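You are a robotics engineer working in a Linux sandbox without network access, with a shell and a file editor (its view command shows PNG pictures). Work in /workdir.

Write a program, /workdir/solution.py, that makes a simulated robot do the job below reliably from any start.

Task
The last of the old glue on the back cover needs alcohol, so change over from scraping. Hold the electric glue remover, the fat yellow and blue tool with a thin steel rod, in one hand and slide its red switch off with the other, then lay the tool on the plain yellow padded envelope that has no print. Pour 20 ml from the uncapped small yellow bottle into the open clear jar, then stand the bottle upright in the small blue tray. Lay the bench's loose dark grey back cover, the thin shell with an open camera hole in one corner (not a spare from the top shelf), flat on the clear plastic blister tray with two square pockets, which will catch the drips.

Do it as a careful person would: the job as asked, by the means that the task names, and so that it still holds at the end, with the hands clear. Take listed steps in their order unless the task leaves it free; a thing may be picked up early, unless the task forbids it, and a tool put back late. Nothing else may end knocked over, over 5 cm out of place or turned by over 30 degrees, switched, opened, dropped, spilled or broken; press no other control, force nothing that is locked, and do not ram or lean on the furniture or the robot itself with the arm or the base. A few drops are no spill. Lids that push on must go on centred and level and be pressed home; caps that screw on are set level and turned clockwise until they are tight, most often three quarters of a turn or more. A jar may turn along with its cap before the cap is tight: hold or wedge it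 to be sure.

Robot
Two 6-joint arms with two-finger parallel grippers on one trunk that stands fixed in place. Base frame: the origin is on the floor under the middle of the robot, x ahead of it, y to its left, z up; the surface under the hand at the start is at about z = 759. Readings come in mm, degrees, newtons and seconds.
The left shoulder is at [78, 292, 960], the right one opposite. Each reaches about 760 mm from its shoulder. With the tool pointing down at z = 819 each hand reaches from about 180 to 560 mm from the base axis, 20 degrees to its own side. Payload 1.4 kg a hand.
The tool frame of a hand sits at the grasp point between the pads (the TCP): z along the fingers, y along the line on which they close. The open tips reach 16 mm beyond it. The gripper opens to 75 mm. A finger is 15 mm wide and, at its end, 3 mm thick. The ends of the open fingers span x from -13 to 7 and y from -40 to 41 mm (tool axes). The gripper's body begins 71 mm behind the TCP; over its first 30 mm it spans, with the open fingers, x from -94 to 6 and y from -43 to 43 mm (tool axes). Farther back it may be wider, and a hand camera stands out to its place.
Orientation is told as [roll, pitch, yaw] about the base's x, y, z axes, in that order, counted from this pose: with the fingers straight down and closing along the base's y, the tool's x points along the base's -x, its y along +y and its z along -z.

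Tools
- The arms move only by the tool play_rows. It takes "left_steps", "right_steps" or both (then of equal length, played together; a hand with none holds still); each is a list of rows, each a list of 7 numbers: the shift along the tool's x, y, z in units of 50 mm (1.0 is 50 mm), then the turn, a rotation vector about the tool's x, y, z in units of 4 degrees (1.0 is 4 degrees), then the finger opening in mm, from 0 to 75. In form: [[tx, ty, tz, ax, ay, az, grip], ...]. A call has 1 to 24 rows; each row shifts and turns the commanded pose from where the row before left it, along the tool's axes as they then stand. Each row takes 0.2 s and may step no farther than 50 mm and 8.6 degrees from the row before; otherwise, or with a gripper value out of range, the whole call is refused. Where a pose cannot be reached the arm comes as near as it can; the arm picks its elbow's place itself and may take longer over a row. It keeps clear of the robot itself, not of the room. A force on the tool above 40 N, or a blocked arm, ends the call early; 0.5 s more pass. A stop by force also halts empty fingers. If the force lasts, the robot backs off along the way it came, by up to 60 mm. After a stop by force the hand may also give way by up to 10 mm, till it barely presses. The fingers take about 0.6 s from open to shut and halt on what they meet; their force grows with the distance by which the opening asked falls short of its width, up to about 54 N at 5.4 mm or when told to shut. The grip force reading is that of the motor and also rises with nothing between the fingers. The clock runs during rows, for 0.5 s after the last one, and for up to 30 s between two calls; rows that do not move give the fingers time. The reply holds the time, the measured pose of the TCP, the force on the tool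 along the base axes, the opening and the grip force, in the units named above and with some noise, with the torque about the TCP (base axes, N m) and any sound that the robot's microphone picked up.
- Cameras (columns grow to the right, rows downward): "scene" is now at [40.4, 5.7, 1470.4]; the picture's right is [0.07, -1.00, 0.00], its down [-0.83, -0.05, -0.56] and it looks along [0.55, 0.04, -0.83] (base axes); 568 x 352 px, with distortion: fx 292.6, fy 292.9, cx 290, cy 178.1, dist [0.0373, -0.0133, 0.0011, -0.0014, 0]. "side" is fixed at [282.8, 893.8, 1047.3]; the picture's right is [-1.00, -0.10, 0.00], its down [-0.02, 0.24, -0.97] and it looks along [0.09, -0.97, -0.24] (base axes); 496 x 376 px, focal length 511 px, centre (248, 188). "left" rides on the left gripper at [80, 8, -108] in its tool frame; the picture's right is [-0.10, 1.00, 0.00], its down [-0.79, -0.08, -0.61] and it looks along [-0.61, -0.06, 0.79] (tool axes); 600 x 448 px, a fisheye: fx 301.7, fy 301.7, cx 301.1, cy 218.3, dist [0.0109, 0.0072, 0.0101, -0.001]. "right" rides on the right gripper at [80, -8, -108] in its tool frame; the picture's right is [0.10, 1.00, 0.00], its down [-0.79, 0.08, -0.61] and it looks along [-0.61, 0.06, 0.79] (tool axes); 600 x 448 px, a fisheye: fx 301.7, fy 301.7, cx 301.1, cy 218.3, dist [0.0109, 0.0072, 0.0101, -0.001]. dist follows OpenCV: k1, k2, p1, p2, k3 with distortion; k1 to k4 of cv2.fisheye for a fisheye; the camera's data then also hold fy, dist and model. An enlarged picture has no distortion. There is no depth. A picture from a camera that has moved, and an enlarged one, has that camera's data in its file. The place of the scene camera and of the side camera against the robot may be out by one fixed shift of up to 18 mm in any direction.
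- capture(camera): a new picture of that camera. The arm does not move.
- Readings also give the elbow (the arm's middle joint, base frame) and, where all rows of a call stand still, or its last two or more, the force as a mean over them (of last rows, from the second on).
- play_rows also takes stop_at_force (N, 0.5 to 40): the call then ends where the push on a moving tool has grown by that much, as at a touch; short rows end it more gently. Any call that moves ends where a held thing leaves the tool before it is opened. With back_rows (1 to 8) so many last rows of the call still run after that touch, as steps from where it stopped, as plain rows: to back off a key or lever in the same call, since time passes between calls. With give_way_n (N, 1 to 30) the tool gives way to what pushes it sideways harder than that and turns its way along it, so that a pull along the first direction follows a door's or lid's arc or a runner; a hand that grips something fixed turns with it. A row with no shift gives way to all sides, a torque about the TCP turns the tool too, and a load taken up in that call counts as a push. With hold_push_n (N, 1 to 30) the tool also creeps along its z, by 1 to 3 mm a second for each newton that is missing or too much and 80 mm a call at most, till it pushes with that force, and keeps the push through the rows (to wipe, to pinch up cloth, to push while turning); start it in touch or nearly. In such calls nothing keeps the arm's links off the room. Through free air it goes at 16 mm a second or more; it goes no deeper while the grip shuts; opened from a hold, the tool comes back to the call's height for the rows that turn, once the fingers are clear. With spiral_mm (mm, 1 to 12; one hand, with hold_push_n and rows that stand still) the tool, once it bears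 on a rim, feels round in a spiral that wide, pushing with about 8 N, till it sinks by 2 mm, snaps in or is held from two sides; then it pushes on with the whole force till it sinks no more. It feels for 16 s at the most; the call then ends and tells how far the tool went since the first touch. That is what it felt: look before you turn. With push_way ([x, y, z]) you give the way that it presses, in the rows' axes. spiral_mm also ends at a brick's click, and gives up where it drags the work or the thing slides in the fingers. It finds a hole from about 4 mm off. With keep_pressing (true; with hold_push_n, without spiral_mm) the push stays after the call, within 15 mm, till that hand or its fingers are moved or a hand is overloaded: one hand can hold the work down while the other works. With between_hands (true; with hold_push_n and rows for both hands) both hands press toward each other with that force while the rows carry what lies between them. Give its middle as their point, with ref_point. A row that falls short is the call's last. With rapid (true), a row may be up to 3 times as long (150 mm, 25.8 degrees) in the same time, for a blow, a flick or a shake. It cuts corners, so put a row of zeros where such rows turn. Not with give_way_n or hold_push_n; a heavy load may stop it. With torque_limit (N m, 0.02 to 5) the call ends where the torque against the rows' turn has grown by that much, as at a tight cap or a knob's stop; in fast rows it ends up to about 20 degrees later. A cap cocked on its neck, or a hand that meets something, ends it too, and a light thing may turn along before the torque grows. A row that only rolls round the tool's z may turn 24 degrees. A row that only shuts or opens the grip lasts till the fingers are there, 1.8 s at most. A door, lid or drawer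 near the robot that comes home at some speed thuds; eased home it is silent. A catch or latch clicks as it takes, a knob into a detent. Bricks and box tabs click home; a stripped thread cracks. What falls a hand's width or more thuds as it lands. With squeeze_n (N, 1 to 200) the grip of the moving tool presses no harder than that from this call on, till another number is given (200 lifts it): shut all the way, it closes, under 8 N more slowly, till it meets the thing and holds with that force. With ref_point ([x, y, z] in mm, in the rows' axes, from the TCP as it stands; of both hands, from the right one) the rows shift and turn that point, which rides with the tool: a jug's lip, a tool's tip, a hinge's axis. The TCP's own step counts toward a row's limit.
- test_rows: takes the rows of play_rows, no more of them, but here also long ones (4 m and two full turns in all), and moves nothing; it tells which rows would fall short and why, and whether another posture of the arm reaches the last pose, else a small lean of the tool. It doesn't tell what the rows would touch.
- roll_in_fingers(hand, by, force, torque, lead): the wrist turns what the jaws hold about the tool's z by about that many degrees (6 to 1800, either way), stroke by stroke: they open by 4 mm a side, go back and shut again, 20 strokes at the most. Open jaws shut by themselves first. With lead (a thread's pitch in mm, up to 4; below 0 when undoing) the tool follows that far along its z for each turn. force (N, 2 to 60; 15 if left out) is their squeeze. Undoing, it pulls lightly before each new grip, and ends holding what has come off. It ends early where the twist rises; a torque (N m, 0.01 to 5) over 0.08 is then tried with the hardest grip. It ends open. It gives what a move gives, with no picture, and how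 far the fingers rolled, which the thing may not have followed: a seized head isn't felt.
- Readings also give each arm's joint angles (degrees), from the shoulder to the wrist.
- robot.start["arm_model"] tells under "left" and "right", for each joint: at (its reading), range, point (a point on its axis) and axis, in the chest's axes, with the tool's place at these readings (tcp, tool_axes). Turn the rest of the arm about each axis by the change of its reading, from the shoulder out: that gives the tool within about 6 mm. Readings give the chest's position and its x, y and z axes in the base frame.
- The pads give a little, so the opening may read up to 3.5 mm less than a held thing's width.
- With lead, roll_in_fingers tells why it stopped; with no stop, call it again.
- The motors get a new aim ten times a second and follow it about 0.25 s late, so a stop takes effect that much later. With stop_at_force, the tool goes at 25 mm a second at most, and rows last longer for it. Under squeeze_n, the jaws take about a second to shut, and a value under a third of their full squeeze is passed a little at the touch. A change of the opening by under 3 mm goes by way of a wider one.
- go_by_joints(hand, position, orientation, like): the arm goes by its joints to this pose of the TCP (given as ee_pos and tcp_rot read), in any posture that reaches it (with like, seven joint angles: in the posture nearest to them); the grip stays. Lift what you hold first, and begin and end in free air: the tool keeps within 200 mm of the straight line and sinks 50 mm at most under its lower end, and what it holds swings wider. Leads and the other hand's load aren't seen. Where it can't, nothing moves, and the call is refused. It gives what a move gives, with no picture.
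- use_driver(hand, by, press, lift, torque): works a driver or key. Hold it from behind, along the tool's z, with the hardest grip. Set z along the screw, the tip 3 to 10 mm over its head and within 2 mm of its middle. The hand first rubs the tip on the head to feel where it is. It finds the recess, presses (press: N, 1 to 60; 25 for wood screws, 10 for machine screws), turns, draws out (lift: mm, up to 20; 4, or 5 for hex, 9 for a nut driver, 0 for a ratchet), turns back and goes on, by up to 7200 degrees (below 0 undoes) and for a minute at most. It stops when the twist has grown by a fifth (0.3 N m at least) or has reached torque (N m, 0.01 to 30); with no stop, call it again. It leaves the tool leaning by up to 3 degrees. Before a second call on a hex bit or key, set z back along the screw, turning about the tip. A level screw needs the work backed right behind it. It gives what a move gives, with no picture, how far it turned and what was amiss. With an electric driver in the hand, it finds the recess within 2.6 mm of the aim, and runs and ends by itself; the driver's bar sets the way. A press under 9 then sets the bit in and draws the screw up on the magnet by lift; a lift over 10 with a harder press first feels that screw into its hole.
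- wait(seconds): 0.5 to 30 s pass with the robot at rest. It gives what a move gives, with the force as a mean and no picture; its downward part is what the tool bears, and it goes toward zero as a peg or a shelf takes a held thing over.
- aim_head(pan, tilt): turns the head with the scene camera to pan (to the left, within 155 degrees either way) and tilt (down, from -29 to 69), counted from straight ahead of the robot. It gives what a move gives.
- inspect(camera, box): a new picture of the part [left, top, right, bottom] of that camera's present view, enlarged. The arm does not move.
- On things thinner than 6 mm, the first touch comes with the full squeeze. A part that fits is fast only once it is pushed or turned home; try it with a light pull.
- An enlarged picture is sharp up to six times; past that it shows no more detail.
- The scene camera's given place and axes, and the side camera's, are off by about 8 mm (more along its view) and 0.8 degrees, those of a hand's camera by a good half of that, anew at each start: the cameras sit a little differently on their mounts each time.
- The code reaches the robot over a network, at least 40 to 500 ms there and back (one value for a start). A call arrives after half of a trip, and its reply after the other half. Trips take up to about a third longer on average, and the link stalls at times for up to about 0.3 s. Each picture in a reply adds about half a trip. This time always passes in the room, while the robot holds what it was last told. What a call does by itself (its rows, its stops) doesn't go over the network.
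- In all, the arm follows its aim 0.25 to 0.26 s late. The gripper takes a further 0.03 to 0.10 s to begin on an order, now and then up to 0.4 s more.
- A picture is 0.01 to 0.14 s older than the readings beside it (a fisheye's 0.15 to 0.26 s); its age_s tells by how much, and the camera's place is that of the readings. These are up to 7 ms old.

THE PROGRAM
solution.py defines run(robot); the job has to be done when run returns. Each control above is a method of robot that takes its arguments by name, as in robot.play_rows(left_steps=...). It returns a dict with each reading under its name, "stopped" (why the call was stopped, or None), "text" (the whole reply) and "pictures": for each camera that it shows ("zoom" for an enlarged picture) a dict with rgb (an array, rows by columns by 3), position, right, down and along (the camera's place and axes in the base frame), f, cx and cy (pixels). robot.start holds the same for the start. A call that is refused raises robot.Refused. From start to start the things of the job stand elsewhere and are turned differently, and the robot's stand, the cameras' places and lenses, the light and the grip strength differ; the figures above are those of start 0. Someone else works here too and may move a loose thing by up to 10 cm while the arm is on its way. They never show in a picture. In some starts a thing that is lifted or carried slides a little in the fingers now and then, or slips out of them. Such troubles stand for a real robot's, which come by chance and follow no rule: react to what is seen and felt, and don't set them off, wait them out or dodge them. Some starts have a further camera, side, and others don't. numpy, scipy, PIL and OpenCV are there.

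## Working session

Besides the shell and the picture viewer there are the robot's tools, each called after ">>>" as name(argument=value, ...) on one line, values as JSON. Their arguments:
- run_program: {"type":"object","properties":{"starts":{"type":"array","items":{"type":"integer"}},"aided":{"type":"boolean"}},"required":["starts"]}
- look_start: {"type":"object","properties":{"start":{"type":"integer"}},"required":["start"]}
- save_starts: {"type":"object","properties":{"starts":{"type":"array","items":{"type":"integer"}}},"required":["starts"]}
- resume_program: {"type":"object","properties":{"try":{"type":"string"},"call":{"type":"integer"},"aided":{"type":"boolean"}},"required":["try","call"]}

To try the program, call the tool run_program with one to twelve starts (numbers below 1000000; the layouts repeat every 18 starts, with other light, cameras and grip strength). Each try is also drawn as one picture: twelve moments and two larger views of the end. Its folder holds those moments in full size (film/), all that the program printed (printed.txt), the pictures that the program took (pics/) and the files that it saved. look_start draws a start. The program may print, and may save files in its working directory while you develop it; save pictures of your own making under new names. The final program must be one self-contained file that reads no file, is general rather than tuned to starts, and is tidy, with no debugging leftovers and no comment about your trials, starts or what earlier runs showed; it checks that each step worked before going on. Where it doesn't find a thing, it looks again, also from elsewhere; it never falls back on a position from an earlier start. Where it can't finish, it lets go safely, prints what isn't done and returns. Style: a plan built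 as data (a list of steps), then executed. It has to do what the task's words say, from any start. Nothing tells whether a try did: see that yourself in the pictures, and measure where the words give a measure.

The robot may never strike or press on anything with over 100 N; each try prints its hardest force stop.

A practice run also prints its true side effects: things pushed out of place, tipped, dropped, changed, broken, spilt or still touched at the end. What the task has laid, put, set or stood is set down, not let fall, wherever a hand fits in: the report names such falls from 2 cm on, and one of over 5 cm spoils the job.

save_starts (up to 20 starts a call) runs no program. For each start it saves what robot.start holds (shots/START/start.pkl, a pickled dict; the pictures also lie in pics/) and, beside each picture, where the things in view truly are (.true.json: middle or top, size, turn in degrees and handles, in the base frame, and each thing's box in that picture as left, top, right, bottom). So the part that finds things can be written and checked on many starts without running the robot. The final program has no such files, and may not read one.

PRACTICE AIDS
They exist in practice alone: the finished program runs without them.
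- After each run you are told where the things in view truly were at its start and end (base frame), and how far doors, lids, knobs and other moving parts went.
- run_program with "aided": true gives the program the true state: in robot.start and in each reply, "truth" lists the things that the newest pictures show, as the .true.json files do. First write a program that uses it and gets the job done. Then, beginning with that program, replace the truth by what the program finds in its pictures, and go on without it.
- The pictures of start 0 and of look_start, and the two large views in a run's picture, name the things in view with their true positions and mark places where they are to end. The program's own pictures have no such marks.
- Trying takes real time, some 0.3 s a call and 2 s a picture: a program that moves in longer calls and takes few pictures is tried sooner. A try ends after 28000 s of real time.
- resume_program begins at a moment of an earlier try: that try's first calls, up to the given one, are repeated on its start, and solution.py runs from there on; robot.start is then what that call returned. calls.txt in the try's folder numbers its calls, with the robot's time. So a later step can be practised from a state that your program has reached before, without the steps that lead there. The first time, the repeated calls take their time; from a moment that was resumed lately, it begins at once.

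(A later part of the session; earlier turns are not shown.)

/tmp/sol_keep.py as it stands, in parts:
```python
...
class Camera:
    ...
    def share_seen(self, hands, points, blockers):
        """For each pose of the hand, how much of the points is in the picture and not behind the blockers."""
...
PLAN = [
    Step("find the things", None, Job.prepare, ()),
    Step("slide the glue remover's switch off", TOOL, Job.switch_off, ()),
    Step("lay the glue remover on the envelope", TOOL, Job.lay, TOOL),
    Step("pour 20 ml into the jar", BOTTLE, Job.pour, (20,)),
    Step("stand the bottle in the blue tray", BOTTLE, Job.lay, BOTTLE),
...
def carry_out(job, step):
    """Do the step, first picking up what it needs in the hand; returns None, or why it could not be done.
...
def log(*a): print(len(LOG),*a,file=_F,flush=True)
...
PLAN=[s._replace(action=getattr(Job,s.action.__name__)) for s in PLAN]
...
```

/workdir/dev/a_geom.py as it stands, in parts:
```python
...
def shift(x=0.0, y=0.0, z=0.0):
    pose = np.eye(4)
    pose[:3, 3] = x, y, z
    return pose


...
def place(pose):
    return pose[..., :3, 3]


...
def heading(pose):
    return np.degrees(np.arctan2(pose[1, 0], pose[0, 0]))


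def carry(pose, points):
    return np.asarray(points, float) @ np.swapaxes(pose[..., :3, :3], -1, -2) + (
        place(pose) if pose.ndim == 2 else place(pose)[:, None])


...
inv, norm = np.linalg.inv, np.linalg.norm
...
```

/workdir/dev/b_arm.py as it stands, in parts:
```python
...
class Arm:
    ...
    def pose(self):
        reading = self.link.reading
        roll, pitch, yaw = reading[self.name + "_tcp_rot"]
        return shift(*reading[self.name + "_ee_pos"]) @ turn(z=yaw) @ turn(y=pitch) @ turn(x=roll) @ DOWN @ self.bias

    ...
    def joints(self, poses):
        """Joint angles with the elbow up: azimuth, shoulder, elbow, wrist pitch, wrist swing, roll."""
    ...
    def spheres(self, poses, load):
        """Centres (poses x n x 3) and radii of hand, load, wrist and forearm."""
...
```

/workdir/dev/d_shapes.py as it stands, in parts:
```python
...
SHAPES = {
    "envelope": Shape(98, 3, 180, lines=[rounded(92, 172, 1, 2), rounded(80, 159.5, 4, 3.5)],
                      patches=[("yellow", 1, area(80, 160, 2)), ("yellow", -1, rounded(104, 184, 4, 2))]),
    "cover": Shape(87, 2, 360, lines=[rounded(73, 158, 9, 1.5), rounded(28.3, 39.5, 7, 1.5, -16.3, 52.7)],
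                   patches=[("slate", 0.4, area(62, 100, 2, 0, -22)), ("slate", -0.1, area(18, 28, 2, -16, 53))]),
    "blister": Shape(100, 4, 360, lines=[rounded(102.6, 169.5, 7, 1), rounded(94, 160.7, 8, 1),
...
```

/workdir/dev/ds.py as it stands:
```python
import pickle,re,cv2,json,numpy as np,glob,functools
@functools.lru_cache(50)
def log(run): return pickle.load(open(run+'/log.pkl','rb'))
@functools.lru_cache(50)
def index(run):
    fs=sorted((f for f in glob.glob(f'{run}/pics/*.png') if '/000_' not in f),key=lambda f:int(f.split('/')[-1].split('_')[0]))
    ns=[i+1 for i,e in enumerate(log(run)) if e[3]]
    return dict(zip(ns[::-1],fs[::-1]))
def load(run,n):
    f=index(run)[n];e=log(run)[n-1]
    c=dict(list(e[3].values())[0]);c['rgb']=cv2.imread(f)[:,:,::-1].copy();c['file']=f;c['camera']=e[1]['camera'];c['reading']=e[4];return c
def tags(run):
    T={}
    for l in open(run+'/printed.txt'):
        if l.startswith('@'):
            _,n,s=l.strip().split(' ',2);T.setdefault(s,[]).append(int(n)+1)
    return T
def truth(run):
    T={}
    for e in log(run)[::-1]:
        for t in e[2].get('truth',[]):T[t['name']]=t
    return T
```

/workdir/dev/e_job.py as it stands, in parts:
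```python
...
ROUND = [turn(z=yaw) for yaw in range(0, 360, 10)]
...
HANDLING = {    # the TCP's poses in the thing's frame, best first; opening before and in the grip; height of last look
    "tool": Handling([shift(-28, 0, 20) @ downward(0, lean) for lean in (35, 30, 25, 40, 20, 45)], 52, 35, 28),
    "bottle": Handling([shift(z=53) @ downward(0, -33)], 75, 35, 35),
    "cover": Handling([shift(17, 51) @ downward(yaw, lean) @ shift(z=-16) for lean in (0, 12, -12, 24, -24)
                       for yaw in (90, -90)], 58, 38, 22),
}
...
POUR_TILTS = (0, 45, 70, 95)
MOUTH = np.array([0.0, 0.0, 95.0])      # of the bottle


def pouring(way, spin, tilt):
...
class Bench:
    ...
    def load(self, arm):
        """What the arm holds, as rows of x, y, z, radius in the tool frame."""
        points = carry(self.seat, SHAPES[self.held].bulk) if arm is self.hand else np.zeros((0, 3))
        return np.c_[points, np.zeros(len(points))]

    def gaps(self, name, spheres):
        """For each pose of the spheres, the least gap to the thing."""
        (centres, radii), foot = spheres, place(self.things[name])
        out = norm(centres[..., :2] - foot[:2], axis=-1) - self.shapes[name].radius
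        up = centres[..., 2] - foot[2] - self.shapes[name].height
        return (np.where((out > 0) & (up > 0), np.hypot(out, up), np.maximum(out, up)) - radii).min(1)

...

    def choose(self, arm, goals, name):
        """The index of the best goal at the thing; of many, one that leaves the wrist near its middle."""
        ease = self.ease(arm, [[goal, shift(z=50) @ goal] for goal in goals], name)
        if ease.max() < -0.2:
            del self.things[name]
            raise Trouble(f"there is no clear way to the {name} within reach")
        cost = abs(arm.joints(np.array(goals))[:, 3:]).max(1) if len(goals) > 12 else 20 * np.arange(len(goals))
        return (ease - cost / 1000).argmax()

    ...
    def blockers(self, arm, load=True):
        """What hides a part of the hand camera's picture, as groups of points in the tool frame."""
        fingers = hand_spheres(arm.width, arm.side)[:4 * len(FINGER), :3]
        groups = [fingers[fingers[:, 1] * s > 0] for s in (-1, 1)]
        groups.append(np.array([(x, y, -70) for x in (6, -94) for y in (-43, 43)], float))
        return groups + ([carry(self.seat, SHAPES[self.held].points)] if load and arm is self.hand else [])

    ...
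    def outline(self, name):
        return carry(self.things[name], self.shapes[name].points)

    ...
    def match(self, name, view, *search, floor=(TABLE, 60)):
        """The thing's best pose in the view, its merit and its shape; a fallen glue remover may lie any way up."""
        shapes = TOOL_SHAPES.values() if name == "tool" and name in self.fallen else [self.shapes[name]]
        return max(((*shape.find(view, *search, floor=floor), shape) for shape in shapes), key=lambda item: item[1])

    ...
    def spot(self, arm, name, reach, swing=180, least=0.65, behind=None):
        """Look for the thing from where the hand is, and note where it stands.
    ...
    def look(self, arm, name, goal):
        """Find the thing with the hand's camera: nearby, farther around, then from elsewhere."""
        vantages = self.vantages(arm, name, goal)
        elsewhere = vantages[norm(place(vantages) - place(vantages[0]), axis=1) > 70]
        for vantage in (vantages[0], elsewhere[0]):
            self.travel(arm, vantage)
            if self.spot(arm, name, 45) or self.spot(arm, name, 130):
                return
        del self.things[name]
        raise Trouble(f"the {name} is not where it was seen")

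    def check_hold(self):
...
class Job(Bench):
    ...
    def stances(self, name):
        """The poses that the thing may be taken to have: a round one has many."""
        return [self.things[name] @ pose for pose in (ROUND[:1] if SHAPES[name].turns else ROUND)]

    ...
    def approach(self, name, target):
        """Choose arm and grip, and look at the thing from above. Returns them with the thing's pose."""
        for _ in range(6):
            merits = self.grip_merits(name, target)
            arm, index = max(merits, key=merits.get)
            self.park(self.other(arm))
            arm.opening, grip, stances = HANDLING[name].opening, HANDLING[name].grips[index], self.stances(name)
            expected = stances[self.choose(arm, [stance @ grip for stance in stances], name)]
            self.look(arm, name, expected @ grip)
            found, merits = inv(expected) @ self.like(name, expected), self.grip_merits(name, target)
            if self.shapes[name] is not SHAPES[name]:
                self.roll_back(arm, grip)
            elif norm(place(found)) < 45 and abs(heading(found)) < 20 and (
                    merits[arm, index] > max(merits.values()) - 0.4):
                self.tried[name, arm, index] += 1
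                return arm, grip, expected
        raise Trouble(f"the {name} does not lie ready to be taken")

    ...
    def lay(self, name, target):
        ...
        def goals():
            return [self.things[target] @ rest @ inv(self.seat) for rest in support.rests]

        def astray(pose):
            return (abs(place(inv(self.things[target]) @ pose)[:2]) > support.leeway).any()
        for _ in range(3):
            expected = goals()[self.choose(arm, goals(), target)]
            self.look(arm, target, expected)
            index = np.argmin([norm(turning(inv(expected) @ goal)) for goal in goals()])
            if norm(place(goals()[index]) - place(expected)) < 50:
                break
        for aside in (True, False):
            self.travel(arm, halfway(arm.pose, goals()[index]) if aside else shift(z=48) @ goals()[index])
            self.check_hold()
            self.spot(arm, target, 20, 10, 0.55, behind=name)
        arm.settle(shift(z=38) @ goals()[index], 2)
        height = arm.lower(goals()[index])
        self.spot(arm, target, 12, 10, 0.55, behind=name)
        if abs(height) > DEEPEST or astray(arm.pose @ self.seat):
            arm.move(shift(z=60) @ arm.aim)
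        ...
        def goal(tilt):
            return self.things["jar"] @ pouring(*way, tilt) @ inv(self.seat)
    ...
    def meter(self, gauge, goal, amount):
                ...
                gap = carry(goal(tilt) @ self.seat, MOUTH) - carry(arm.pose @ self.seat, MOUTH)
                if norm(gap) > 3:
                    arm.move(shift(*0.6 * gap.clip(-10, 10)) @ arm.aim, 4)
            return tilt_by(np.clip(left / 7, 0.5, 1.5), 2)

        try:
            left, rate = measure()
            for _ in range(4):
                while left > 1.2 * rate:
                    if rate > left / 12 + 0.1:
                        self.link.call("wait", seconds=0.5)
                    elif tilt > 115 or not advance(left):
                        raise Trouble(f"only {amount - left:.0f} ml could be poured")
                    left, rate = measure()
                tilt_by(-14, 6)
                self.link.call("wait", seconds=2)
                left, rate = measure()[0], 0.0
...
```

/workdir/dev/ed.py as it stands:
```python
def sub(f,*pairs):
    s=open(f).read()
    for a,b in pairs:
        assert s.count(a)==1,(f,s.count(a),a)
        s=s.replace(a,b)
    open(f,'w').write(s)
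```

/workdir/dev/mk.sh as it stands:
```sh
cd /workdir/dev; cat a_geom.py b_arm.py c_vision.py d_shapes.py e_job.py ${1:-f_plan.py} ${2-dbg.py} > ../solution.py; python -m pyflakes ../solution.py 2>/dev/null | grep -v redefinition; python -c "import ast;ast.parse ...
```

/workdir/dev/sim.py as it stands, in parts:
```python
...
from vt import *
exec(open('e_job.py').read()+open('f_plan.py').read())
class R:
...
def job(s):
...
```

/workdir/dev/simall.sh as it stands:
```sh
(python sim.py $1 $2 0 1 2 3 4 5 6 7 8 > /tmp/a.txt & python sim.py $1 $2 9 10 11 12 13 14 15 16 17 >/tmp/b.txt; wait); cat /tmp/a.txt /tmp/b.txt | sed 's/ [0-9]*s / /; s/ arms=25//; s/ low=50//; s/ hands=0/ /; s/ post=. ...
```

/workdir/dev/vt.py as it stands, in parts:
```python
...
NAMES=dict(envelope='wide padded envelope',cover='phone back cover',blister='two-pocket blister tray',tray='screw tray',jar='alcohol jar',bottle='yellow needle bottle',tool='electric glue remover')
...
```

View /workdir/runs/013_start23/film.png

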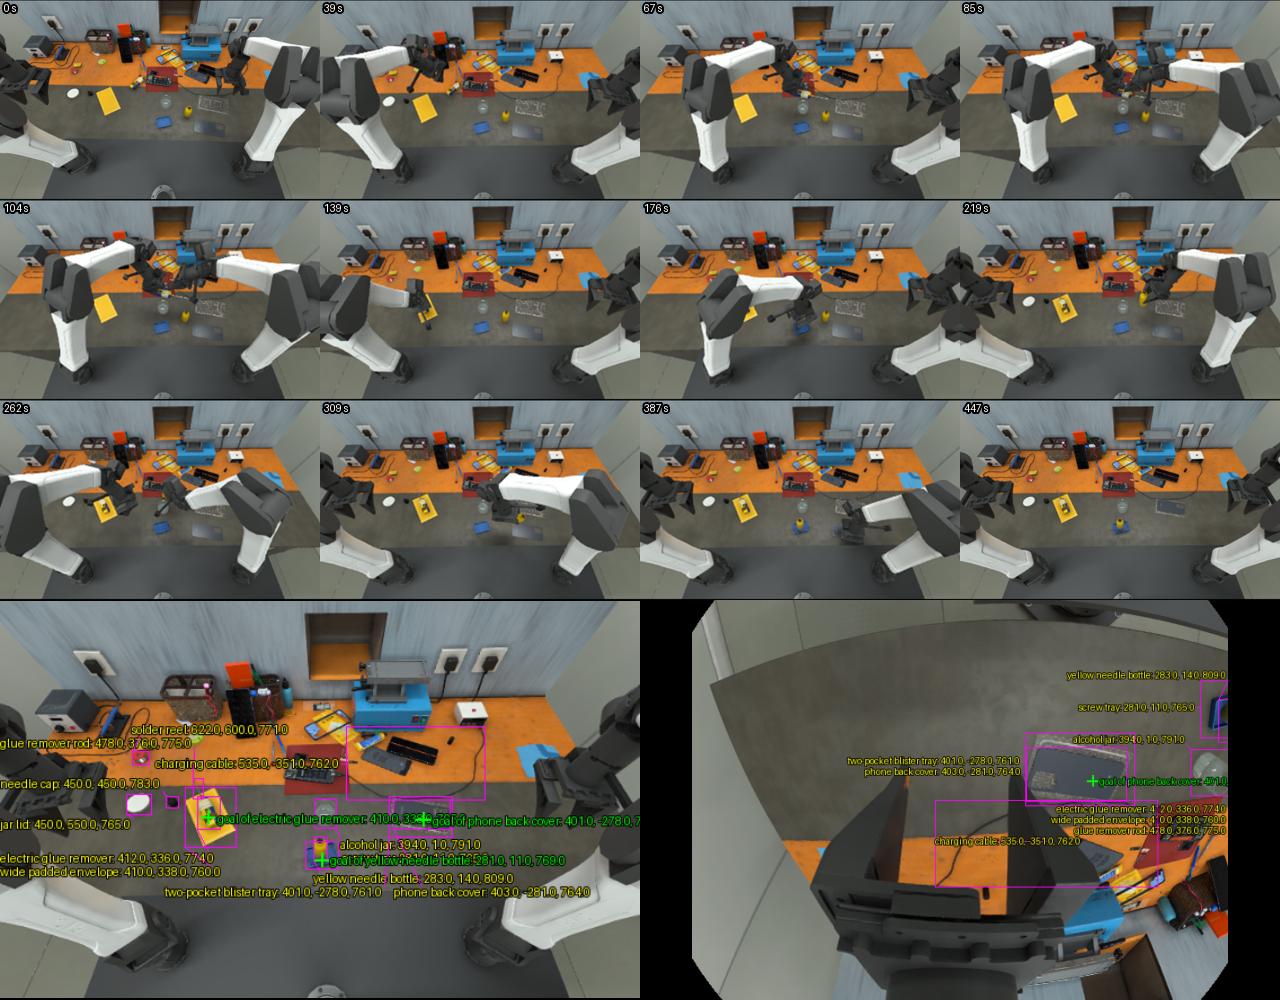

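```bash
cd /workdir/dev; grep -E "^[0-9]+ see .* survey" ../runs/013_start23/log.txt | cut -c1-100; cat > t41.py <<'E'
from sim import *
L=pickle.load(open('/workdir/runs/013_start23/log.pkl','rb'))
J=job(5);a=J.arms[0];del a.true
J.link.reading.update(L[102][4]);P=a.pose;print(P.round(2),a.joints(P))
J.things['jar']=shift(389,-3,759);C,R=a.spheres(P[None],np.zeros((0,4)))
for k in range(len(R)):
    g=J.gaps('jar',(C[:,k:k+1],R[k:k+1]))[0]
    if g<15:print(k,carry(inv(P),C[0,k]).round(),R[k],g)
E
python t41.py; cat > t42.py <<'E'
import re,glob,json,sys,numpy as np
from vt import NAMES
for d in sorted(glob.glob('/workdir/runs/01[013]_start*')):
    s=int(d.split('start')[1]);T={}
    for f in glob.glob(f'/workdir/shots/{s%18}/pics/*.true.json'):
        for t in json.load(open(f))['things']:T[t['name']]=t
    o=[];seen=set()
    for l in open(d+'/log.txt'):
        m=re.match(r'\d+ see (\w+) survey ([\d.]+) \[(.*?)\]',l)
        if m and m[1] in NAMES and m[1] not in seen:
            seen.add(m[1]);p=np.array(m[3].split(),float);e=p[:2]-T[NAMES[m[1]]]['centre'][:2];o.append('%s %d,%d'%(m[1][:3],*e))
    print(d[-11:],' | '.join(o))
E
python t42.py
```

```text
13 see envelope survey 0.97 [431.2 340.8 766.4] tilt [-0.4  0.4] yaw -58.5 ('d', [-18.8, 310.8, 7.4]
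13 see cover survey 1.00 [ 289.  -232.3  760.6] tilt [-0.6  0. ] yaw 170.3 ('d', [-161.0, -262.3, 1.
13 see blister survey 0.93 [ 428.2 -267.4  774.2] tilt [1.2 1. ] yaw -12.1 ('d', [-21.8, -297.4, 15.
13 see tray survey 1.00 [308.2  10.8 765.3] tilt [-1.  -0.2] yaw -75.0 ('d', [-141.8, -19.2, 6.3])
13 see jar survey 0.94 [429.5   2.2 745.3] tilt [-0.9  0.6] yaw 1.5 ('d', [-20.5, -27.8, -13.7])
13 see bottle survey 0.97 [ 358.3 -116.6  759.4] tilt [-0.8  0.4] yaw 2.7 ('d', [-91.7, -146.6, 0.4]
13 see cap survey 0.67 [474.1 458.2 759.4] tilt [-0.2 -0.5] yaw 4.3 ('d', [24.1, 428.2, 0.4])
13 see tool survey 0.81 [555.4 185.6 770.6] tilt [-2.3 -1.4] yaw -36.5 ('d', [105.4, 155.6, 11.6])
[[  -0.6    -0.71   -0.37  322.6 ]
 [  -0.57    0.7    -0.43 -126.7 ]
 [   0.57   -0.05   -0.82  834.5 ]
 [   0.      0.      0.      1.  ]] [-43.28  56.9   66.24  55.12 -34.59 -88.42]
26 [-77.  37. -52.] 0.0 14.852639722928522
30 [-94.  38. -55.] 0.0 1.7889300585803767
31 [-94.  64. -55.] 0.0 5.164697610407125
34 [-94.  37. -68.] 0.0 12.48586541873226
35 [-94.  64. -68.] 0.0 11.298723732664989
010_start14 env -3,-1 | cov -5,0 | bli -14,3 | tra -5,0 | jar 3,1 | bot 0,0 | too -7,-2
010_start20 env -9,5 | cov 1,7 | bli 7,7 | tra -4,7 | jar 6,10 | bot 3,7 | too -8,11
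010_start21 env -5,-16 | cov -5,-17 | bli -3,-20 | tra -8,-16 | jar -2,-15 | bot -2,-18 | too -13,-18
010_start23 env 22,3 | cov 32,2 | bli 32,5 | tra 27,3 | jar 37,5 | bot 34,2 | too 18,5
/010_start6 env 8,-9 | cov 12,-6 | bli 7,-3 | tra 7,-8 | jar 13,-5 | bot 15,-5 | too 3,-8
/010_start9 env -16,8 | cov -12,10 | bli -12,10 | tra -15,9 | jar -11,9 | bot -10,10 | too -15,12
011_start21 env -6,-16 | cov -5,-17 | bli -4,-19 | tra -9,-16 | jar -2,-15 | bot -3,-18 | too -14,-18
011_start23 env 22,3 | cov 32,2 | bli 29,8 | tra 27,3 | jar 39,4 | bot 34,2 | too 19,5
011_start25 env -2,0 | cov -6,-7 | bli -9,-4 | tra -12,-7 | jar -2,-1 | bot -1,-5 | too 2,1
011_start26 env -2,1 | cov 0,2 | bli -6,7 | tra -3,3 | jar 3,5 | bot 4,4 | too -6,2
011_start28 env 4,7 | cov 13,9 | bli 14,10 | tra 6,9 | jar 17,13 | bot 17,11 | too 5,11
/011_start9 env -16,8 | cov -12,10 | bli -12,10 | tra -15,9 | jar -11,9 | bot -7,10 | too -15,12
013_start23 env 21,2 | cov 33,2 | bli 28,9 | tra 27,3 | jar 40,5 | bot 33,3 | too 22,6
013_start24 env 0,5 | cov 11,9 | bli 6,13 | tra 2,7 | jar 7,11 | bot 9,11 | too -2,10
013_start27 env -16,7 | cov -18,9 | bli -17,7 | tra -17,8 | jar -13,8 | bot -10,8 | too -13,9
013_start29 env 10,7 | cov 5,8 | bli 5,7 | tra 6,9 | jar 12,9 | bot 10,8 | too 2,4
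013_start30 env -15,-17 | cov -12,-13 | bli -17,-9 | tra -15,-15 | jar -6,-13 | bot -7,-16 | too -21,-16
013_start31 env 10,-8 | cov 14,-7 | bli 17,-7 | tra 7,-10 | jar 20,-4 | bot 19,-6 | too 10,-6
```

```bash
cd /workdir/dev; cat c_vision.py
```

```text
# ---------------------------------------------------------------- pictures and shapes

def rounded(length, width, radius, z=0.0, x=0.0, y=0.0):
    """A closed, level outline with round corners."""
    angles = (np.arange(49) + 0.5) * np.pi / 24
    circle = np.stack([np.cos(angles), np.sin(angles)], 1)
    flat = radius * circle + np.sign(circle) * [length / 2 - radius, width / 2 - radius] + [x, y]
    return np.c_[flat, np.full(49, z)]


def ring(radius, z):
    return rounded(2 * radius, 2 * radius, radius, z)


def area(length, width, z, x=0.0, y=0.0):
    """Points that fill a level rectangle."""
    xs, ys = (np.linspace(-size / 2, size / 2, int(np.clip(size / 3, 2, 12))) for size in (length, width))
    return np.array([(x + a, y + b, z) for a in xs for b in ys])


def dotted(line, spacing=2.0):
    """Evenly spaced points on a polyline, each with its direction: rows of six numbers."""
    line = np.asarray(line, float)
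    lengths = np.r_[0, np.cumsum(norm(np.diff(line, axis=0), axis=1))]
    marks = np.linspace(0, lengths[-1], int(lengths[-1] / spacing) + 2)
    dots = np.stack([np.interp(marks, lengths, line[:, k]) for k in range(3)], 1)
    return np.c_[(dots[1:] + dots[:-1]) / 2, unit(np.diff(dots, axis=0))]


def ramp(values, low, high):
    return np.clip((values - low) / (high - low), 0, 1)


def edge_field(rgb, smooth):
    """Per pixel, the squared colour gradient as a complex number (two channels)."""
    lab = cv2.GaussianBlur(cv2.cvtColor(rgb, cv2.COLOR_RGB2Lab), (0, 0), 0.8) * np.float32([1, 1.3, 1.3])
    gx, gy = (cv2.Sobel(lab, -1, k, 1 - k, scale=0.125) for k in (1, 0))
    return cv2.GaussianBlur(np.dstack([(gx * gx - gy * gy).sum(2), 2 * (gx * gy).sum(2)]), (0, 0), smooth)


def tint(rgb, colour):
    """How well each pixel of a white-balanced picture has the colour, from 0 to 1."""
    hue, sat, value = cv2.split(cv2.cvtColor(rgb, cv2.COLOR_RGB2HSV))
    if colour in HUES:
        middle, spread, least = HUES[colour]
        return ramp(abs((hue - middle + 180) % 360 - 180), spread + 4, spread) * ramp(sat, least - 0.1, least) * ramp(
            value, 0.12, 0.2)
    if colour == "slate":
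        return ramp((rgb[..., 2] - rgb[..., 0]) / (value + 0.05), 0.03, 0.1) * ramp(sat, 0.55, 0.45)
    if colour == "pale":
        return ramp(value, 0.5, 0.62) * ramp(sat, 0.45, 0.35)
    if colour == "glint":
        peaks = cv2.morphologyEx(value, cv2.MORPH_TOPHAT, np.ones((7, 7))) * ramp(sat, 0.35, 0.2)
        return ramp(cv2.GaussianBlur(peaks, (0, 0), 3), 0.015, 0.05)
    return ramp(value, 0.24, 0.16)


HUES = {"yellow": (49, 11, 0.5), "blue": (224, 20, 0.5), "red": (356, 10, 0.6)}     # hue, spread, saturation


class View:
    """A picture without distortion, with the pose of its camera."""

    def __init__(self, rgb, pose, focal, centre):
        self.rgb, self.pose, self.focal, self.centre = np.clip(rgb, 0, 1).astype(np.float32), pose, focal, centre
        self.clear = np.ones(rgb.shape[:2], np.float32)
        self.edges = edge_field(self.rgb, 1.2)

    def pixels(self, points):
        local = carry(inv(self.pose), points)
        return self.centre + self.focal * local[..., :2] / np.maximum(local[..., 2:], 5.0)

    def at_height(self, pose, height):
        """The pose, stood upright where its line of sight meets that height."""
        ray = place(pose) - place(self.pose)
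        return upright(shift(*ray * (height - pose[2, 3]) / ray[2]) @ pose)

    def hide(self, points):
        """Ignore the part of the picture behind the convex hull of the points."""
        hull = cv2.convexHull(np.clip(self.pixels(points), -3e4, 3e4).astype(np.int32))
        cv2.fillConvexPoly(self.clear, hull, 0)
        cv2.polylines(self.clear, [hull], True, 0, 9)

    @staticmethod
    def sample(image, pixels):
        return cv2.remap(image, np.float32(pixels).reshape(len(pixels), -1, 2), None, cv2.INTER_LINEAR)

    def profiles(self, dots, offsets):
        """Edge strength (0 to 1) across each dot at the offsets (mm), with pixels, normals and scale."""
        at = self.pixels(dots[:, :3])
        normal = unit(self.pixels(dots[:, :3] + 0.1 * dots[:, 3:]) - at)[:, ::-1] * [1, -1]
        scale = self.focal / np.maximum(carry(inv(self.pose), dots[:, :3])[:, 2], 5.0)
        across = at[:, None] + (scale[:, None] * normal)[:, None] * offsets[:, None]
        square = np.stack([normal[:, 0] ** 2 - normal[:, 1] ** 2, 2 * normal[:, 0] * normal[:, 1]], 1)
        field = self.sample(self.edges, across)
        power = 3 * (field * square[:, None]).sum(-1) - 2 * norm(field, axis=-1)
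        slope = np.sqrt(np.maximum(power, 0))
        return slope / (slope + 1.5) * self.sample(self.clear, across), at, normal, scale


def stitched(views):
    """One view out of several enlargements of the same camera."""
    focal = min(view.focal for view in views)
    corners = np.array([(corner - view.centre) * focal / view.focal
                        for view in views for corner in (0, view.rgb.shape[1::-1])])
    centre, (columns, rows) = -corners.min(0), np.ptp(corners, axis=0).astype(int)
    rgb = np.zeros((rows, columns, 3), np.float32)
    for view in views:
        scale = focal / view.focal
        cv2.warpAffine(view.rgb, np.c_[scale * np.eye(2), centre - scale * view.centre], (columns, rows), rgb,
                       borderMode=cv2.BORDER_TRANSPARENT)
    return View(rgb, views[0].pose, focal, centre)


class Camera:
    """Takes enlarged, white-balanced pictures. A hand's camera rides on its arm."""

    def __init__(self, link, name, picture, arm=None):
        self.link, self.name, self.arm, self.gain = link, name, arm, None
        self.focal, self.centre = picture["f"], np.array([picture["cx"], picture["cy"]])
        self.size = np.array(picture["rgb"].shape[1::-1])
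        pose = shift(*picture["position"])
        pose[:3, :3] = Rotation.from_matrix(np.array([picture[k] for k in ("right", "down", "along")]).T).as_matrix()
        self.seat = inv(arm.pose) @ pose if arm else pose

    @property
    def pose(self):
        return self.arm.pose @ self.seat if self.arm else self.seat

    def pixels(self, local):
        """Roughly where points, given in the camera's axes, lie in the whole picture."""
        angle = np.arctan2(norm(local[..., :2], axis=-1), local[..., 2])[..., None]
        return self.centre + self.focal * unit(local[..., :2]) * (angle if self.arm else np.tan(angle.clip(0, 1.4)))

    def share_seen(self, hands, points, blockers):
        """For each pose of the hand, how much of the points is in the picture and not behind the blockers."""
        clear = np.zeros(self.size[::-1], np.uint8)
        cv2.circle(clear, tuple(map(int, self.centre)), int(self.focal), 1, -1)
        clear[:6] = clear[-6:] = clear[:, :6] = clear[:, -6:] = 0
        for blocker in blockers:
            cv2.fillConvexPoly(clear, cv2.convexHull(self.pixels(carry(inv(self.seat), blocker)).astype(np.int32)), 0)
        return View.sample(clear, self.pixels(carry(inv(hands @ self.seat), points))).mean(1)

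    def view(self, points, margin=0.0):
        """An enlargement of the part of the picture that holds the points, with at most 4 pixels to the mm."""
        spread = margin * np.vstack([np.diag([1, 1, 0.3]), np.diag([-1, -1, -0.3])])
        local = carry(inv(self.pose), (points[:, None] + spread).reshape(-1, 3))
        at = self.pixels(local)
        if self.arm:
            at = np.clip(at, self.centre - 0.85 * self.focal, self.centre + 0.85 * self.focal)
        low = np.clip(at.min(0), 0, self.size - 60)
        high = np.clip(at.max(0), low + 60, self.size)
        picture = self.link.call("inspect", camera=self.name, box=[int(v) for v in (*low, *high)])["pictures"]["zoom"]
        rgb = picture["rgb"] / 255.0
        if self.gain is None:
            bright = rgb.max(2)
            self.gain = 0.38 / np.median(rgb[(rgb.min(2) > 0.7 * bright) & (bright > np.percentile(bright, 35))], 0)
        scale = min(1.0, 4 * max(local[:, 2].mean(), 100) / picture["f"])
        rgb = cv2.resize(rgb * self.gain, None, fx=scale, fy=scale, interpolation=cv2.INTER_AREA)
        return View(rgb, self.pose, scale * picture["f"], scale * np.array([picture["cx"], picture["cy"]]) - 0.5)


class Shape:
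    """What a thing looks like, with the origin in the middle of its foot.

    lines are always visible, bands lie on the first solid, solids are convex and show their outline;
    patches are (colour, weight, points); the shape repeats after `turns` degrees (0 if round);
    extra points only count for keeping clear of things.
    """

    def __init__(self, radius, height, turns, lines=(), bands=(), solids=(), patches=(), extra=()):
        self.radius, self.height, self.turns, self.solids, self.patches = radius, height, turns, solids, patches
        self.lines, self.bands = (np.vstack([np.zeros((0, 6))] + [dotted(line) for line in group])
                                  for group in (lines, bands))
        self.points = np.vstack([self.lines[::3, :3], *(solid[::2] for solid in solids)])
        self.bulk = np.vstack([self.points[::3], *extra])

    def dots(self, pose, view):
        """The edges that the view should show of the thing at this pose, in the base frame."""
        eye, parts = place(inv(pose) @ view.pose), [self.lines]
        if len(self.bands):
            hull = ConvexHull(self.solids[0]).equations
            outward = hull[(self.bands[:, :3] @ hull[:, :3].T + hull[:, 3]).argmax(1), :3]
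            parts.append(self.bands[(outward * unit(eye - self.bands[:, :3])).sum(1) > 0.2])
        for solid in self.solids:
            corners = cv2.convexHull(np.float32(view.pixels(carry(pose, solid))), returnPoints=False)[:, 0]
            parts.append(dotted(solid[np.r_[corners, corners[0]]]))
        dots = np.vstack(parts)
        return np.c_[carry(pose, dots[:, :3]), dots[:, 3:] @ pose[:3, :3].T]

    def search(self, view, guess, reach, swing, count):
        """Likely (score, pose) within reach (x, y) and swing of the guess, from the view flattened layer by layer."""
        cell, pad = 2.0, int(self.radius / 2) + 14
        xs, ys = (cell * np.arange(-(size // cell) - pad, size // cell + pad + 1) for size in np.broadcast_to(reach, 2))
        fine = np.dstack(np.meshgrid(*(v[0] + cell * (np.arange(2 * len(v)) / 2 - 0.25) for v in (xs, ys))))

        def layer(image, z, measure):
            pixels = view.pixels(carry(guess, np.dstack([fine, np.full(fine.shape[:2], z)])))
            clear = cv2.erode(view.sample(view.clear, pixels), np.ones((5, 5)))
            return [cv2.GaussianBlur(cv2.resize(part * clear, (len(xs), len(ys)), interpolation=cv2.INTER_AREA),
                                     (0, 0), 0.9) for part in cv2.split(measure(view.sample(image, pixels)))]

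        def directions(rgb):
            field = edge_field(rgb, 1.0)
            return field / (norm(field, axis=2, keepdims=True) + 1.0)

        terms = [(layer(tint(view.rgb, colour), points[:, 2].mean(), np.asarray)[0], points, weight / len(points), None)
                 for colour, weight, points in self.patches]
        levels = np.round(self.lines[:, 2] / 6)
        for dots in (self.lines[levels == level] for level in np.unique(levels)):
            parts = layer(cv2.GaussianBlur(view.rgb, (0, 0), 0.7), dots[:, 2].mean(), directions)
            terms += [(part, dots, 2 / len(self.lines), wave) for part, wave in zip(parts, (np.cos, np.sin))]
        best, best_yaw = np.full((len(ys), len(xs)), -9.0, np.float32), np.zeros((len(ys), len(xs)))
        swing = min(swing, self.turns / 2)
        for yaw in np.arange(-swing, max(swing, 1), 5):
            score = 0
            for image, points, weight, wave in terms:
                if wave:
                    weight = weight * wave(2 * (np.arctan2(points[:, 4], points[:, 3]) + np.radians(yaw + 90)))
                cells = np.round(carry(turn(z=yaw), points[:, :3]) / cell).astype(int) + pad
                kernel = np.zeros((2 * pad + 1, 2 * pad + 1), np.float32)
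                np.add.at(kernel, (cells[:, 1], cells[:, 0]), weight)
                score = score + cv2.filter2D(image, -1, kernel, borderType=cv2.BORDER_CONSTANT)
            best_yaw[score > best], best = yaw, np.maximum(best, score)
        best, best_yaw, found = best[pad:-pad, pad:-pad].copy(), best_yaw[pad:-pad, pad:-pad], []
        for _ in range(count):
            row, column = np.unravel_index(best.argmax(), best.shape)
            pose = guess @ shift(xs[column + pad], ys[row + pad]) @ turn(z=best_yaw[row, column])
            found.append((best[row, column], pose))
            cv2.circle(best, (int(column), int(row)), 6, -9.0, -1)
        return found

    def find(self, view, guess, reach, swing=180, depths=(-0.06, -0.03, 0, 0.03, 0.06), floor=(TABLE, np.inf)):
        """The best pose near the guess and its merit.

        depths are the changes of distance to try, as fractions; floor is the height at which it should stand,
        with its doubt.
        """
        def rank(pose):
            return self.merit(view, pose) * (1 + self.sharpness(view, pose)) - ((pose[2, 3] - floor[0]) / floor[1]) ** 2
        ray = place(guess) - place(view.pose)
        found = [item for depth in depths for item in self.search(view, shift(*ray * depth) @ guess, reach, swing, 4)]
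        fits = [self.fit(view, pose) for _, pose in sorted(found, key=lambda item: -item[0])[:8]]
        best = max(fits + [self.fit(view, guess, (8, 8, 5, 2, 2, 3))], key=rank)
        return best, self.merit(view, best)

    def fit(self, view, start, doubt=(30, 30, 10, 3, 3, 20), first=4.0):
        """Lay the edges on the picture's; doubt tells how far the start may be off (mm, degrees, own axes)."""
        doubt, state = np.array(doubt, float), np.zeros(6)

        def posed(values):
            return start @ shift(*values[:3]) @ turn(*values[3:])

        for spread in np.repeat(np.geomspace(first, 0.5, 6), 2):
            pose, offsets = posed(state), spread * np.linspace(-2.2, 2.2, 45)
            dots = self.dots(pose, view)
            strength, at, normal, scale = view.profiles(dots, offsets)
            peaks = strength * (strength >= np.maximum(np.roll(strength, 1, 1), np.roll(strength, -1, 1)))
            peaks = peaks[:, 1:-1] ** 2 * np.exp(-(offsets[1:-1] / spread) ** 2 / 2)
            gaps, trust = offsets[1:-1][peaks.argmax(1)], ramp(peaks.max(1), 0.02, 0.3)
            own = carry(inv(pose), dots[:, :3])
            slopes = np.stack([((view.pixels(carry(posed(state + nudge), own)) - at) * normal).sum(1) / scale / 0.01
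                               for nudge in 0.01 * np.eye(6)], 1)
            step = np.zeros(6)
            for _ in range(4):
                weights = trust / (1 + ((gaps - slopes @ step) / (0.5 * spread)) ** 2) / (2 * spread ** 2)
                step = np.linalg.solve(slopes.T * weights @ slopes + np.diag(doubt ** -2),
                                       slopes.T @ (weights * gaps) - state / doubt ** 2)
            state += step
        return posed(state)

    def sharpness(self, view, pose):
        """The mean strength of the picture's edges right under the shape's."""
        return view.profiles(self.dots(pose, view), np.zeros(1))[0].mean()

    def merit(self, view, pose):
        """From 0 to 1: how much of the edges and colours the view confirms at this pose."""
        strength, at, _, scale = view.profiles(self.dots(pose, view), np.linspace(-0.7, 0.7, 9))
        seen = view.sample(view.clear, at)[:, 0]
        edges = ramp(strength.max(1), 0.25, 0.45) @ seen / max(seen.sum(), 0.55 * len(seen))
        agree = total = 1e-6
        for colour, weight, points in self.patches:
            at = view.pixels(carry(pose, points))
            seen, has = (view.sample(image, at)[:, 0] for image in (view.clear, tint(view.rgb, colour)))
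            agree += abs(weight) * np.mean(seen * (has if weight > 0 else 1 - has))
            total += abs(weight) * np.mean(seen)
        return edges * agree / total
```

```bash
cd /workdir/dev; cat > t43.py <<'E'
from sim import *
import sim
_look=Job.look
def look(j,arm,name,goal):
    _look(j,arm,name,goal)
    for o in {'jar','bottle'}-{name,j.held}:
        d=norm(place(j.things[o])-place(j.things[name]));g=j.gaps(o,arm.spheres(goal[None],j.load(arm)))[0]
        if g<70 and name!='jar':print('  %s>%s d%.0f gap%.0f seen%.0f'%(name,o,d,g,100*j.cameras[arm].share_seen(arm.pose[None],j.outline(o),j.blockers(arm))[0]),end='')
Job.look=look
for s in range(18):
    sim.J=J=job(s);sim.W={};sim.CUR=[None];print(s,end='')
    for step in PLAN:carry_out(J,step)
    print()
E
python t43.py
```

```text
0  tool>jar d115 gap25 seen100  bottle>jar d123 gap55 seen100  tray>jar d125 gap41 seen100
1  blister>bottle d158 gap66 seen0
2  tray>jar d137 gap45 seen100
3  cover>bottle d137 gap38 seen100
4  bottle>jar d90 gap53 seen100
5  bottle>jar d133 gap64 seen100  tray>jar d108 gap37 seen100
6  tool>jar d164 gap65 seen94  bottle>jar d116 gap48 seen100  tray>jar d106 gap58 seen100
7  tool>jar d119 gap10 seen69
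8  bottle>jar d123 gap51 seen100
9  bottle>jar d98 gap24 seen100  tray>jar d105 gap57 seen100
10  bottle>jar d118 gap66 seen100
11  bottle>jar d108 gap58 seen100
12  tray>jar d101 gap54 seen100
13
14  tool>jar d116 gap6 seen45  tray>jar d234 gap69 seen0
15  bottle>jar d87 gap44 seen100  tray>jar d106 gap59 seen100  cover>bottle d200 gap47 seen10
16  tray>jar d208 gap46 seen6  cover>bottle d153 gap25 seen30
17  envelope>jar d168 gap39 seen4  bottle>jar d121 gap55 seen100  tray>jar d229 gap67 seen0  cover>bottle d200 gap47 seen0
```

```bash
cd /workdir/dev; python - <<'E'
from ed import sub
sub('e_job.py',('''    def choose(self, arm, goals, name):
        """The index of the best goal at the thing; of many, one that leaves the wrist near its middle."""
        ease = self.ease(arm, [[goal, shift(z=50) @ goal] for goal in goals], name)
''','''    def access(self, arm, goals, name):
        """The ease of coming down on each of the goals at the thing."""
        return self.ease(arm, [[goal, shift(z=50) @ goal] for goal in goals], name)

    def among_best(self, arm, goal, goals, name):
        ease = self.access(arm, [goal, *goals], name)
        return ease[0] > min(ease.max() - 0.2, 0.7)

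    def choose(self, arm, goals, name):
        """The index of the best goal at the thing; of many, one that leaves the wrist near its middle."""
        ease = self.access(arm, goals, name)
'''),
('''        """Find the thing with the hand's camera: nearby, farther around, then from elsewhere."""''',
'''        """Find the thing with the hand's camera: nearby, farther around, then from elsewhere.

        Where the hand will come near the jar, the jar's place is measured too.
        """'''),
('''            if self.spot(arm, name, 45) or self.spot(arm, name, 130):
                return
''','''            if self.spot(arm, name, 45) or self.spot(arm, name, 130):
                if "jar" in self.things.keys() - {name} and self.gaps("jar", arm.spheres(goal[None], self.load(arm))) < 90:
                    self.spot(arm, "jar", 60, least=0.7, behind=name)
                return
'''),
('''            arm.opening, grip, stances = HANDLING[name].opening, HANDLING[name].grips[index], self.stances(name)
            expected = stances[self.choose(arm, [stance @ grip for stance in stances], name)]
''','''            arm.opening, grip = HANDLING[name].opening, HANDLING[name].grips[index]
            expected = self.stances(name)[self.choose(arm, self.stances(name) @ grip, name)]
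'''),
('''            elif norm(place(found)) < 45 and abs(heading(found)) < 20 and (
                    merits[arm, index] > max(merits.values()) - 0.4):
''','''            elif (norm(place(found)) < 45 and abs(heading(found)) < 20
                  and merits[arm, index] > max(merits.values()) - 0.4
                  and self.among_best(arm, expected @ found @ grip, self.stances(name) @ grip, name)):
'''),
('''        return [self.things[name] @ pose for pose in (ROUND[:1] if SHAPES[name].turns else ROUND)]''','''        return self.things[name] @ np.array(ROUND[:1] if SHAPES[name].turns else ROUND)'''),
('''            if norm(place(goals()[index]) - place(expected)) < 50:
                break
''','''            goal = goals()[index]
            if norm(place(goal) - place(expected)) < 50 and self.among_best(arm, goal, goals(), target):
                break
'''))
sub('e_job.py',('''                if "jar" in self.things.keys() - {name} and self.gaps("jar", arm.spheres(goal[None], self.load(arm))) < 90:
''','''                hand = arm.spheres(goal[None], self.load(arm))
                if name != "jar" and "jar" in self.things and self.gaps("jar", hand)[0] < 90:
'''))
E
awk 'length>120{print FILENAME": "FNR}' a_geom.py b_arm.py e_job.py; sh simall.sh 0 0 | sed 's/ bl=0([0-9 ]*)//' | head -5; sed -n '/^def jar_shape/,/^SHAPES/p' d_shapes.py | head -30; grep -n "JAR_RADIUS\b.*=\|FIRST_LEVEL.*=" d_shapes.py
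```

```text
0 slack=9 room=18 body=30 seen=78 (llr)
1 slack=13 room=18 body=22 seen=19(look:jar) (llr)
2 slack=8 room=18 body=17 seen=69 (llr)
3 slack=7 room=17 body=17 seen=67 (lrr)
4 slack=8 room=18 body=36 seen=69 (llr)
def jar_shape(line):
    """The clear jar, with one more line that shows in it."""
    wall = [ring(27.6, 0), ring(30, 3.5), ring(30, 46), ring(27.9, 53), ring(27.9, 64)]
    return Shape(30, 64, 0, lines=[ring(27.9, 64), ring(25.8, 64), line], solids=[np.vstack(wall)])


def tool_shape(roll):
    """The glue remover as it lies when rolled about its rod; at 0 the switch is on top."""
    own = shift(z=-carry(turn(x=roll), girdle(0) - [0, 0, 12.5])[:, 2].min()) @ turn(x=roll) @ shift(z=-12.5)
    body = [girdle(x, scale) for x, scale in ((-50.5, 0.25), (-48, 0.66), (-43, 0.93), (-36, 1),
                                              (36, 1), (43, 0.93), (48, 0.78), (50.5, 0.59))]
    slot = [rounded(16.4, 9.3, 0.5, 25, -4.1), [(-14, -7.3, 24.5), (7, -7.3, 24.5)]]
    skin = dotted(girdle(0))
    skin = skin[carry(turn(x=roll), skin[:, 3:])[:, 1] < -0.7, :3]
    blue, yellow = skin[:, 1] < -9, (skin[:, 1] > 6) | (skin[:, 1] > -6) & (skin[:, 2] < 12)
    zones = [("blue", 1, skin[blue], (-10, -3, 4)), ("yellow", 1.5, skin[yellow], (-41, -10, -3, 4)),
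             ("pale", 1, skin, (12, 20, 28, 36))]
    return Shape(55, 36 if roll % 180 else 25, 360, lines=[] if roll else slot,
                 bands=[carry(own, line) for line in [girdle(x) for x in (-36, -13.8, 7, 39)] + slot * bool(roll)],
                 solids=[carry(own, np.vstack(body))], extra=[carry(own, (x, 0, 12.5)) for x in (70, 85, 100, 113)],
                 patches=[(colour, weight, carry(own, np.vstack([part + [x, 0, 0] for x in xs])))
                          for colour, weight, part, xs in zones if len(part)])


JAR_RADIUS, FIRST_LEVEL = 28.17, 26.5       # of the liquid in the jar
TOOL_SHAPES = {roll: tool_shape(roll) for roll in (0, 65, -65, 115, -115, 180)}
SHAPES = {
48:JAR_RADIUS, FIRST_LEVEL = 28.17, 26.5       # of the liquid in the jar
```

```bash
cd /workdir/dev; python - <<'E'
from ed import sub
sub('e_job.py',('while left > 1.2 * rate:','while left + SWELL > 1.2 * rate:'),
('MOUTH = np.array([0.0, 0.0, 95.0])      # of the bottle\n','MOUTH = np.array([0.0, 0.0, 95.0])      # of the bottle\nSWELL = 0.6                             # ml by which the stirred surface reads too high while the stream runs\n'))
E
sh mk.sh
```

```text
(no output)
```

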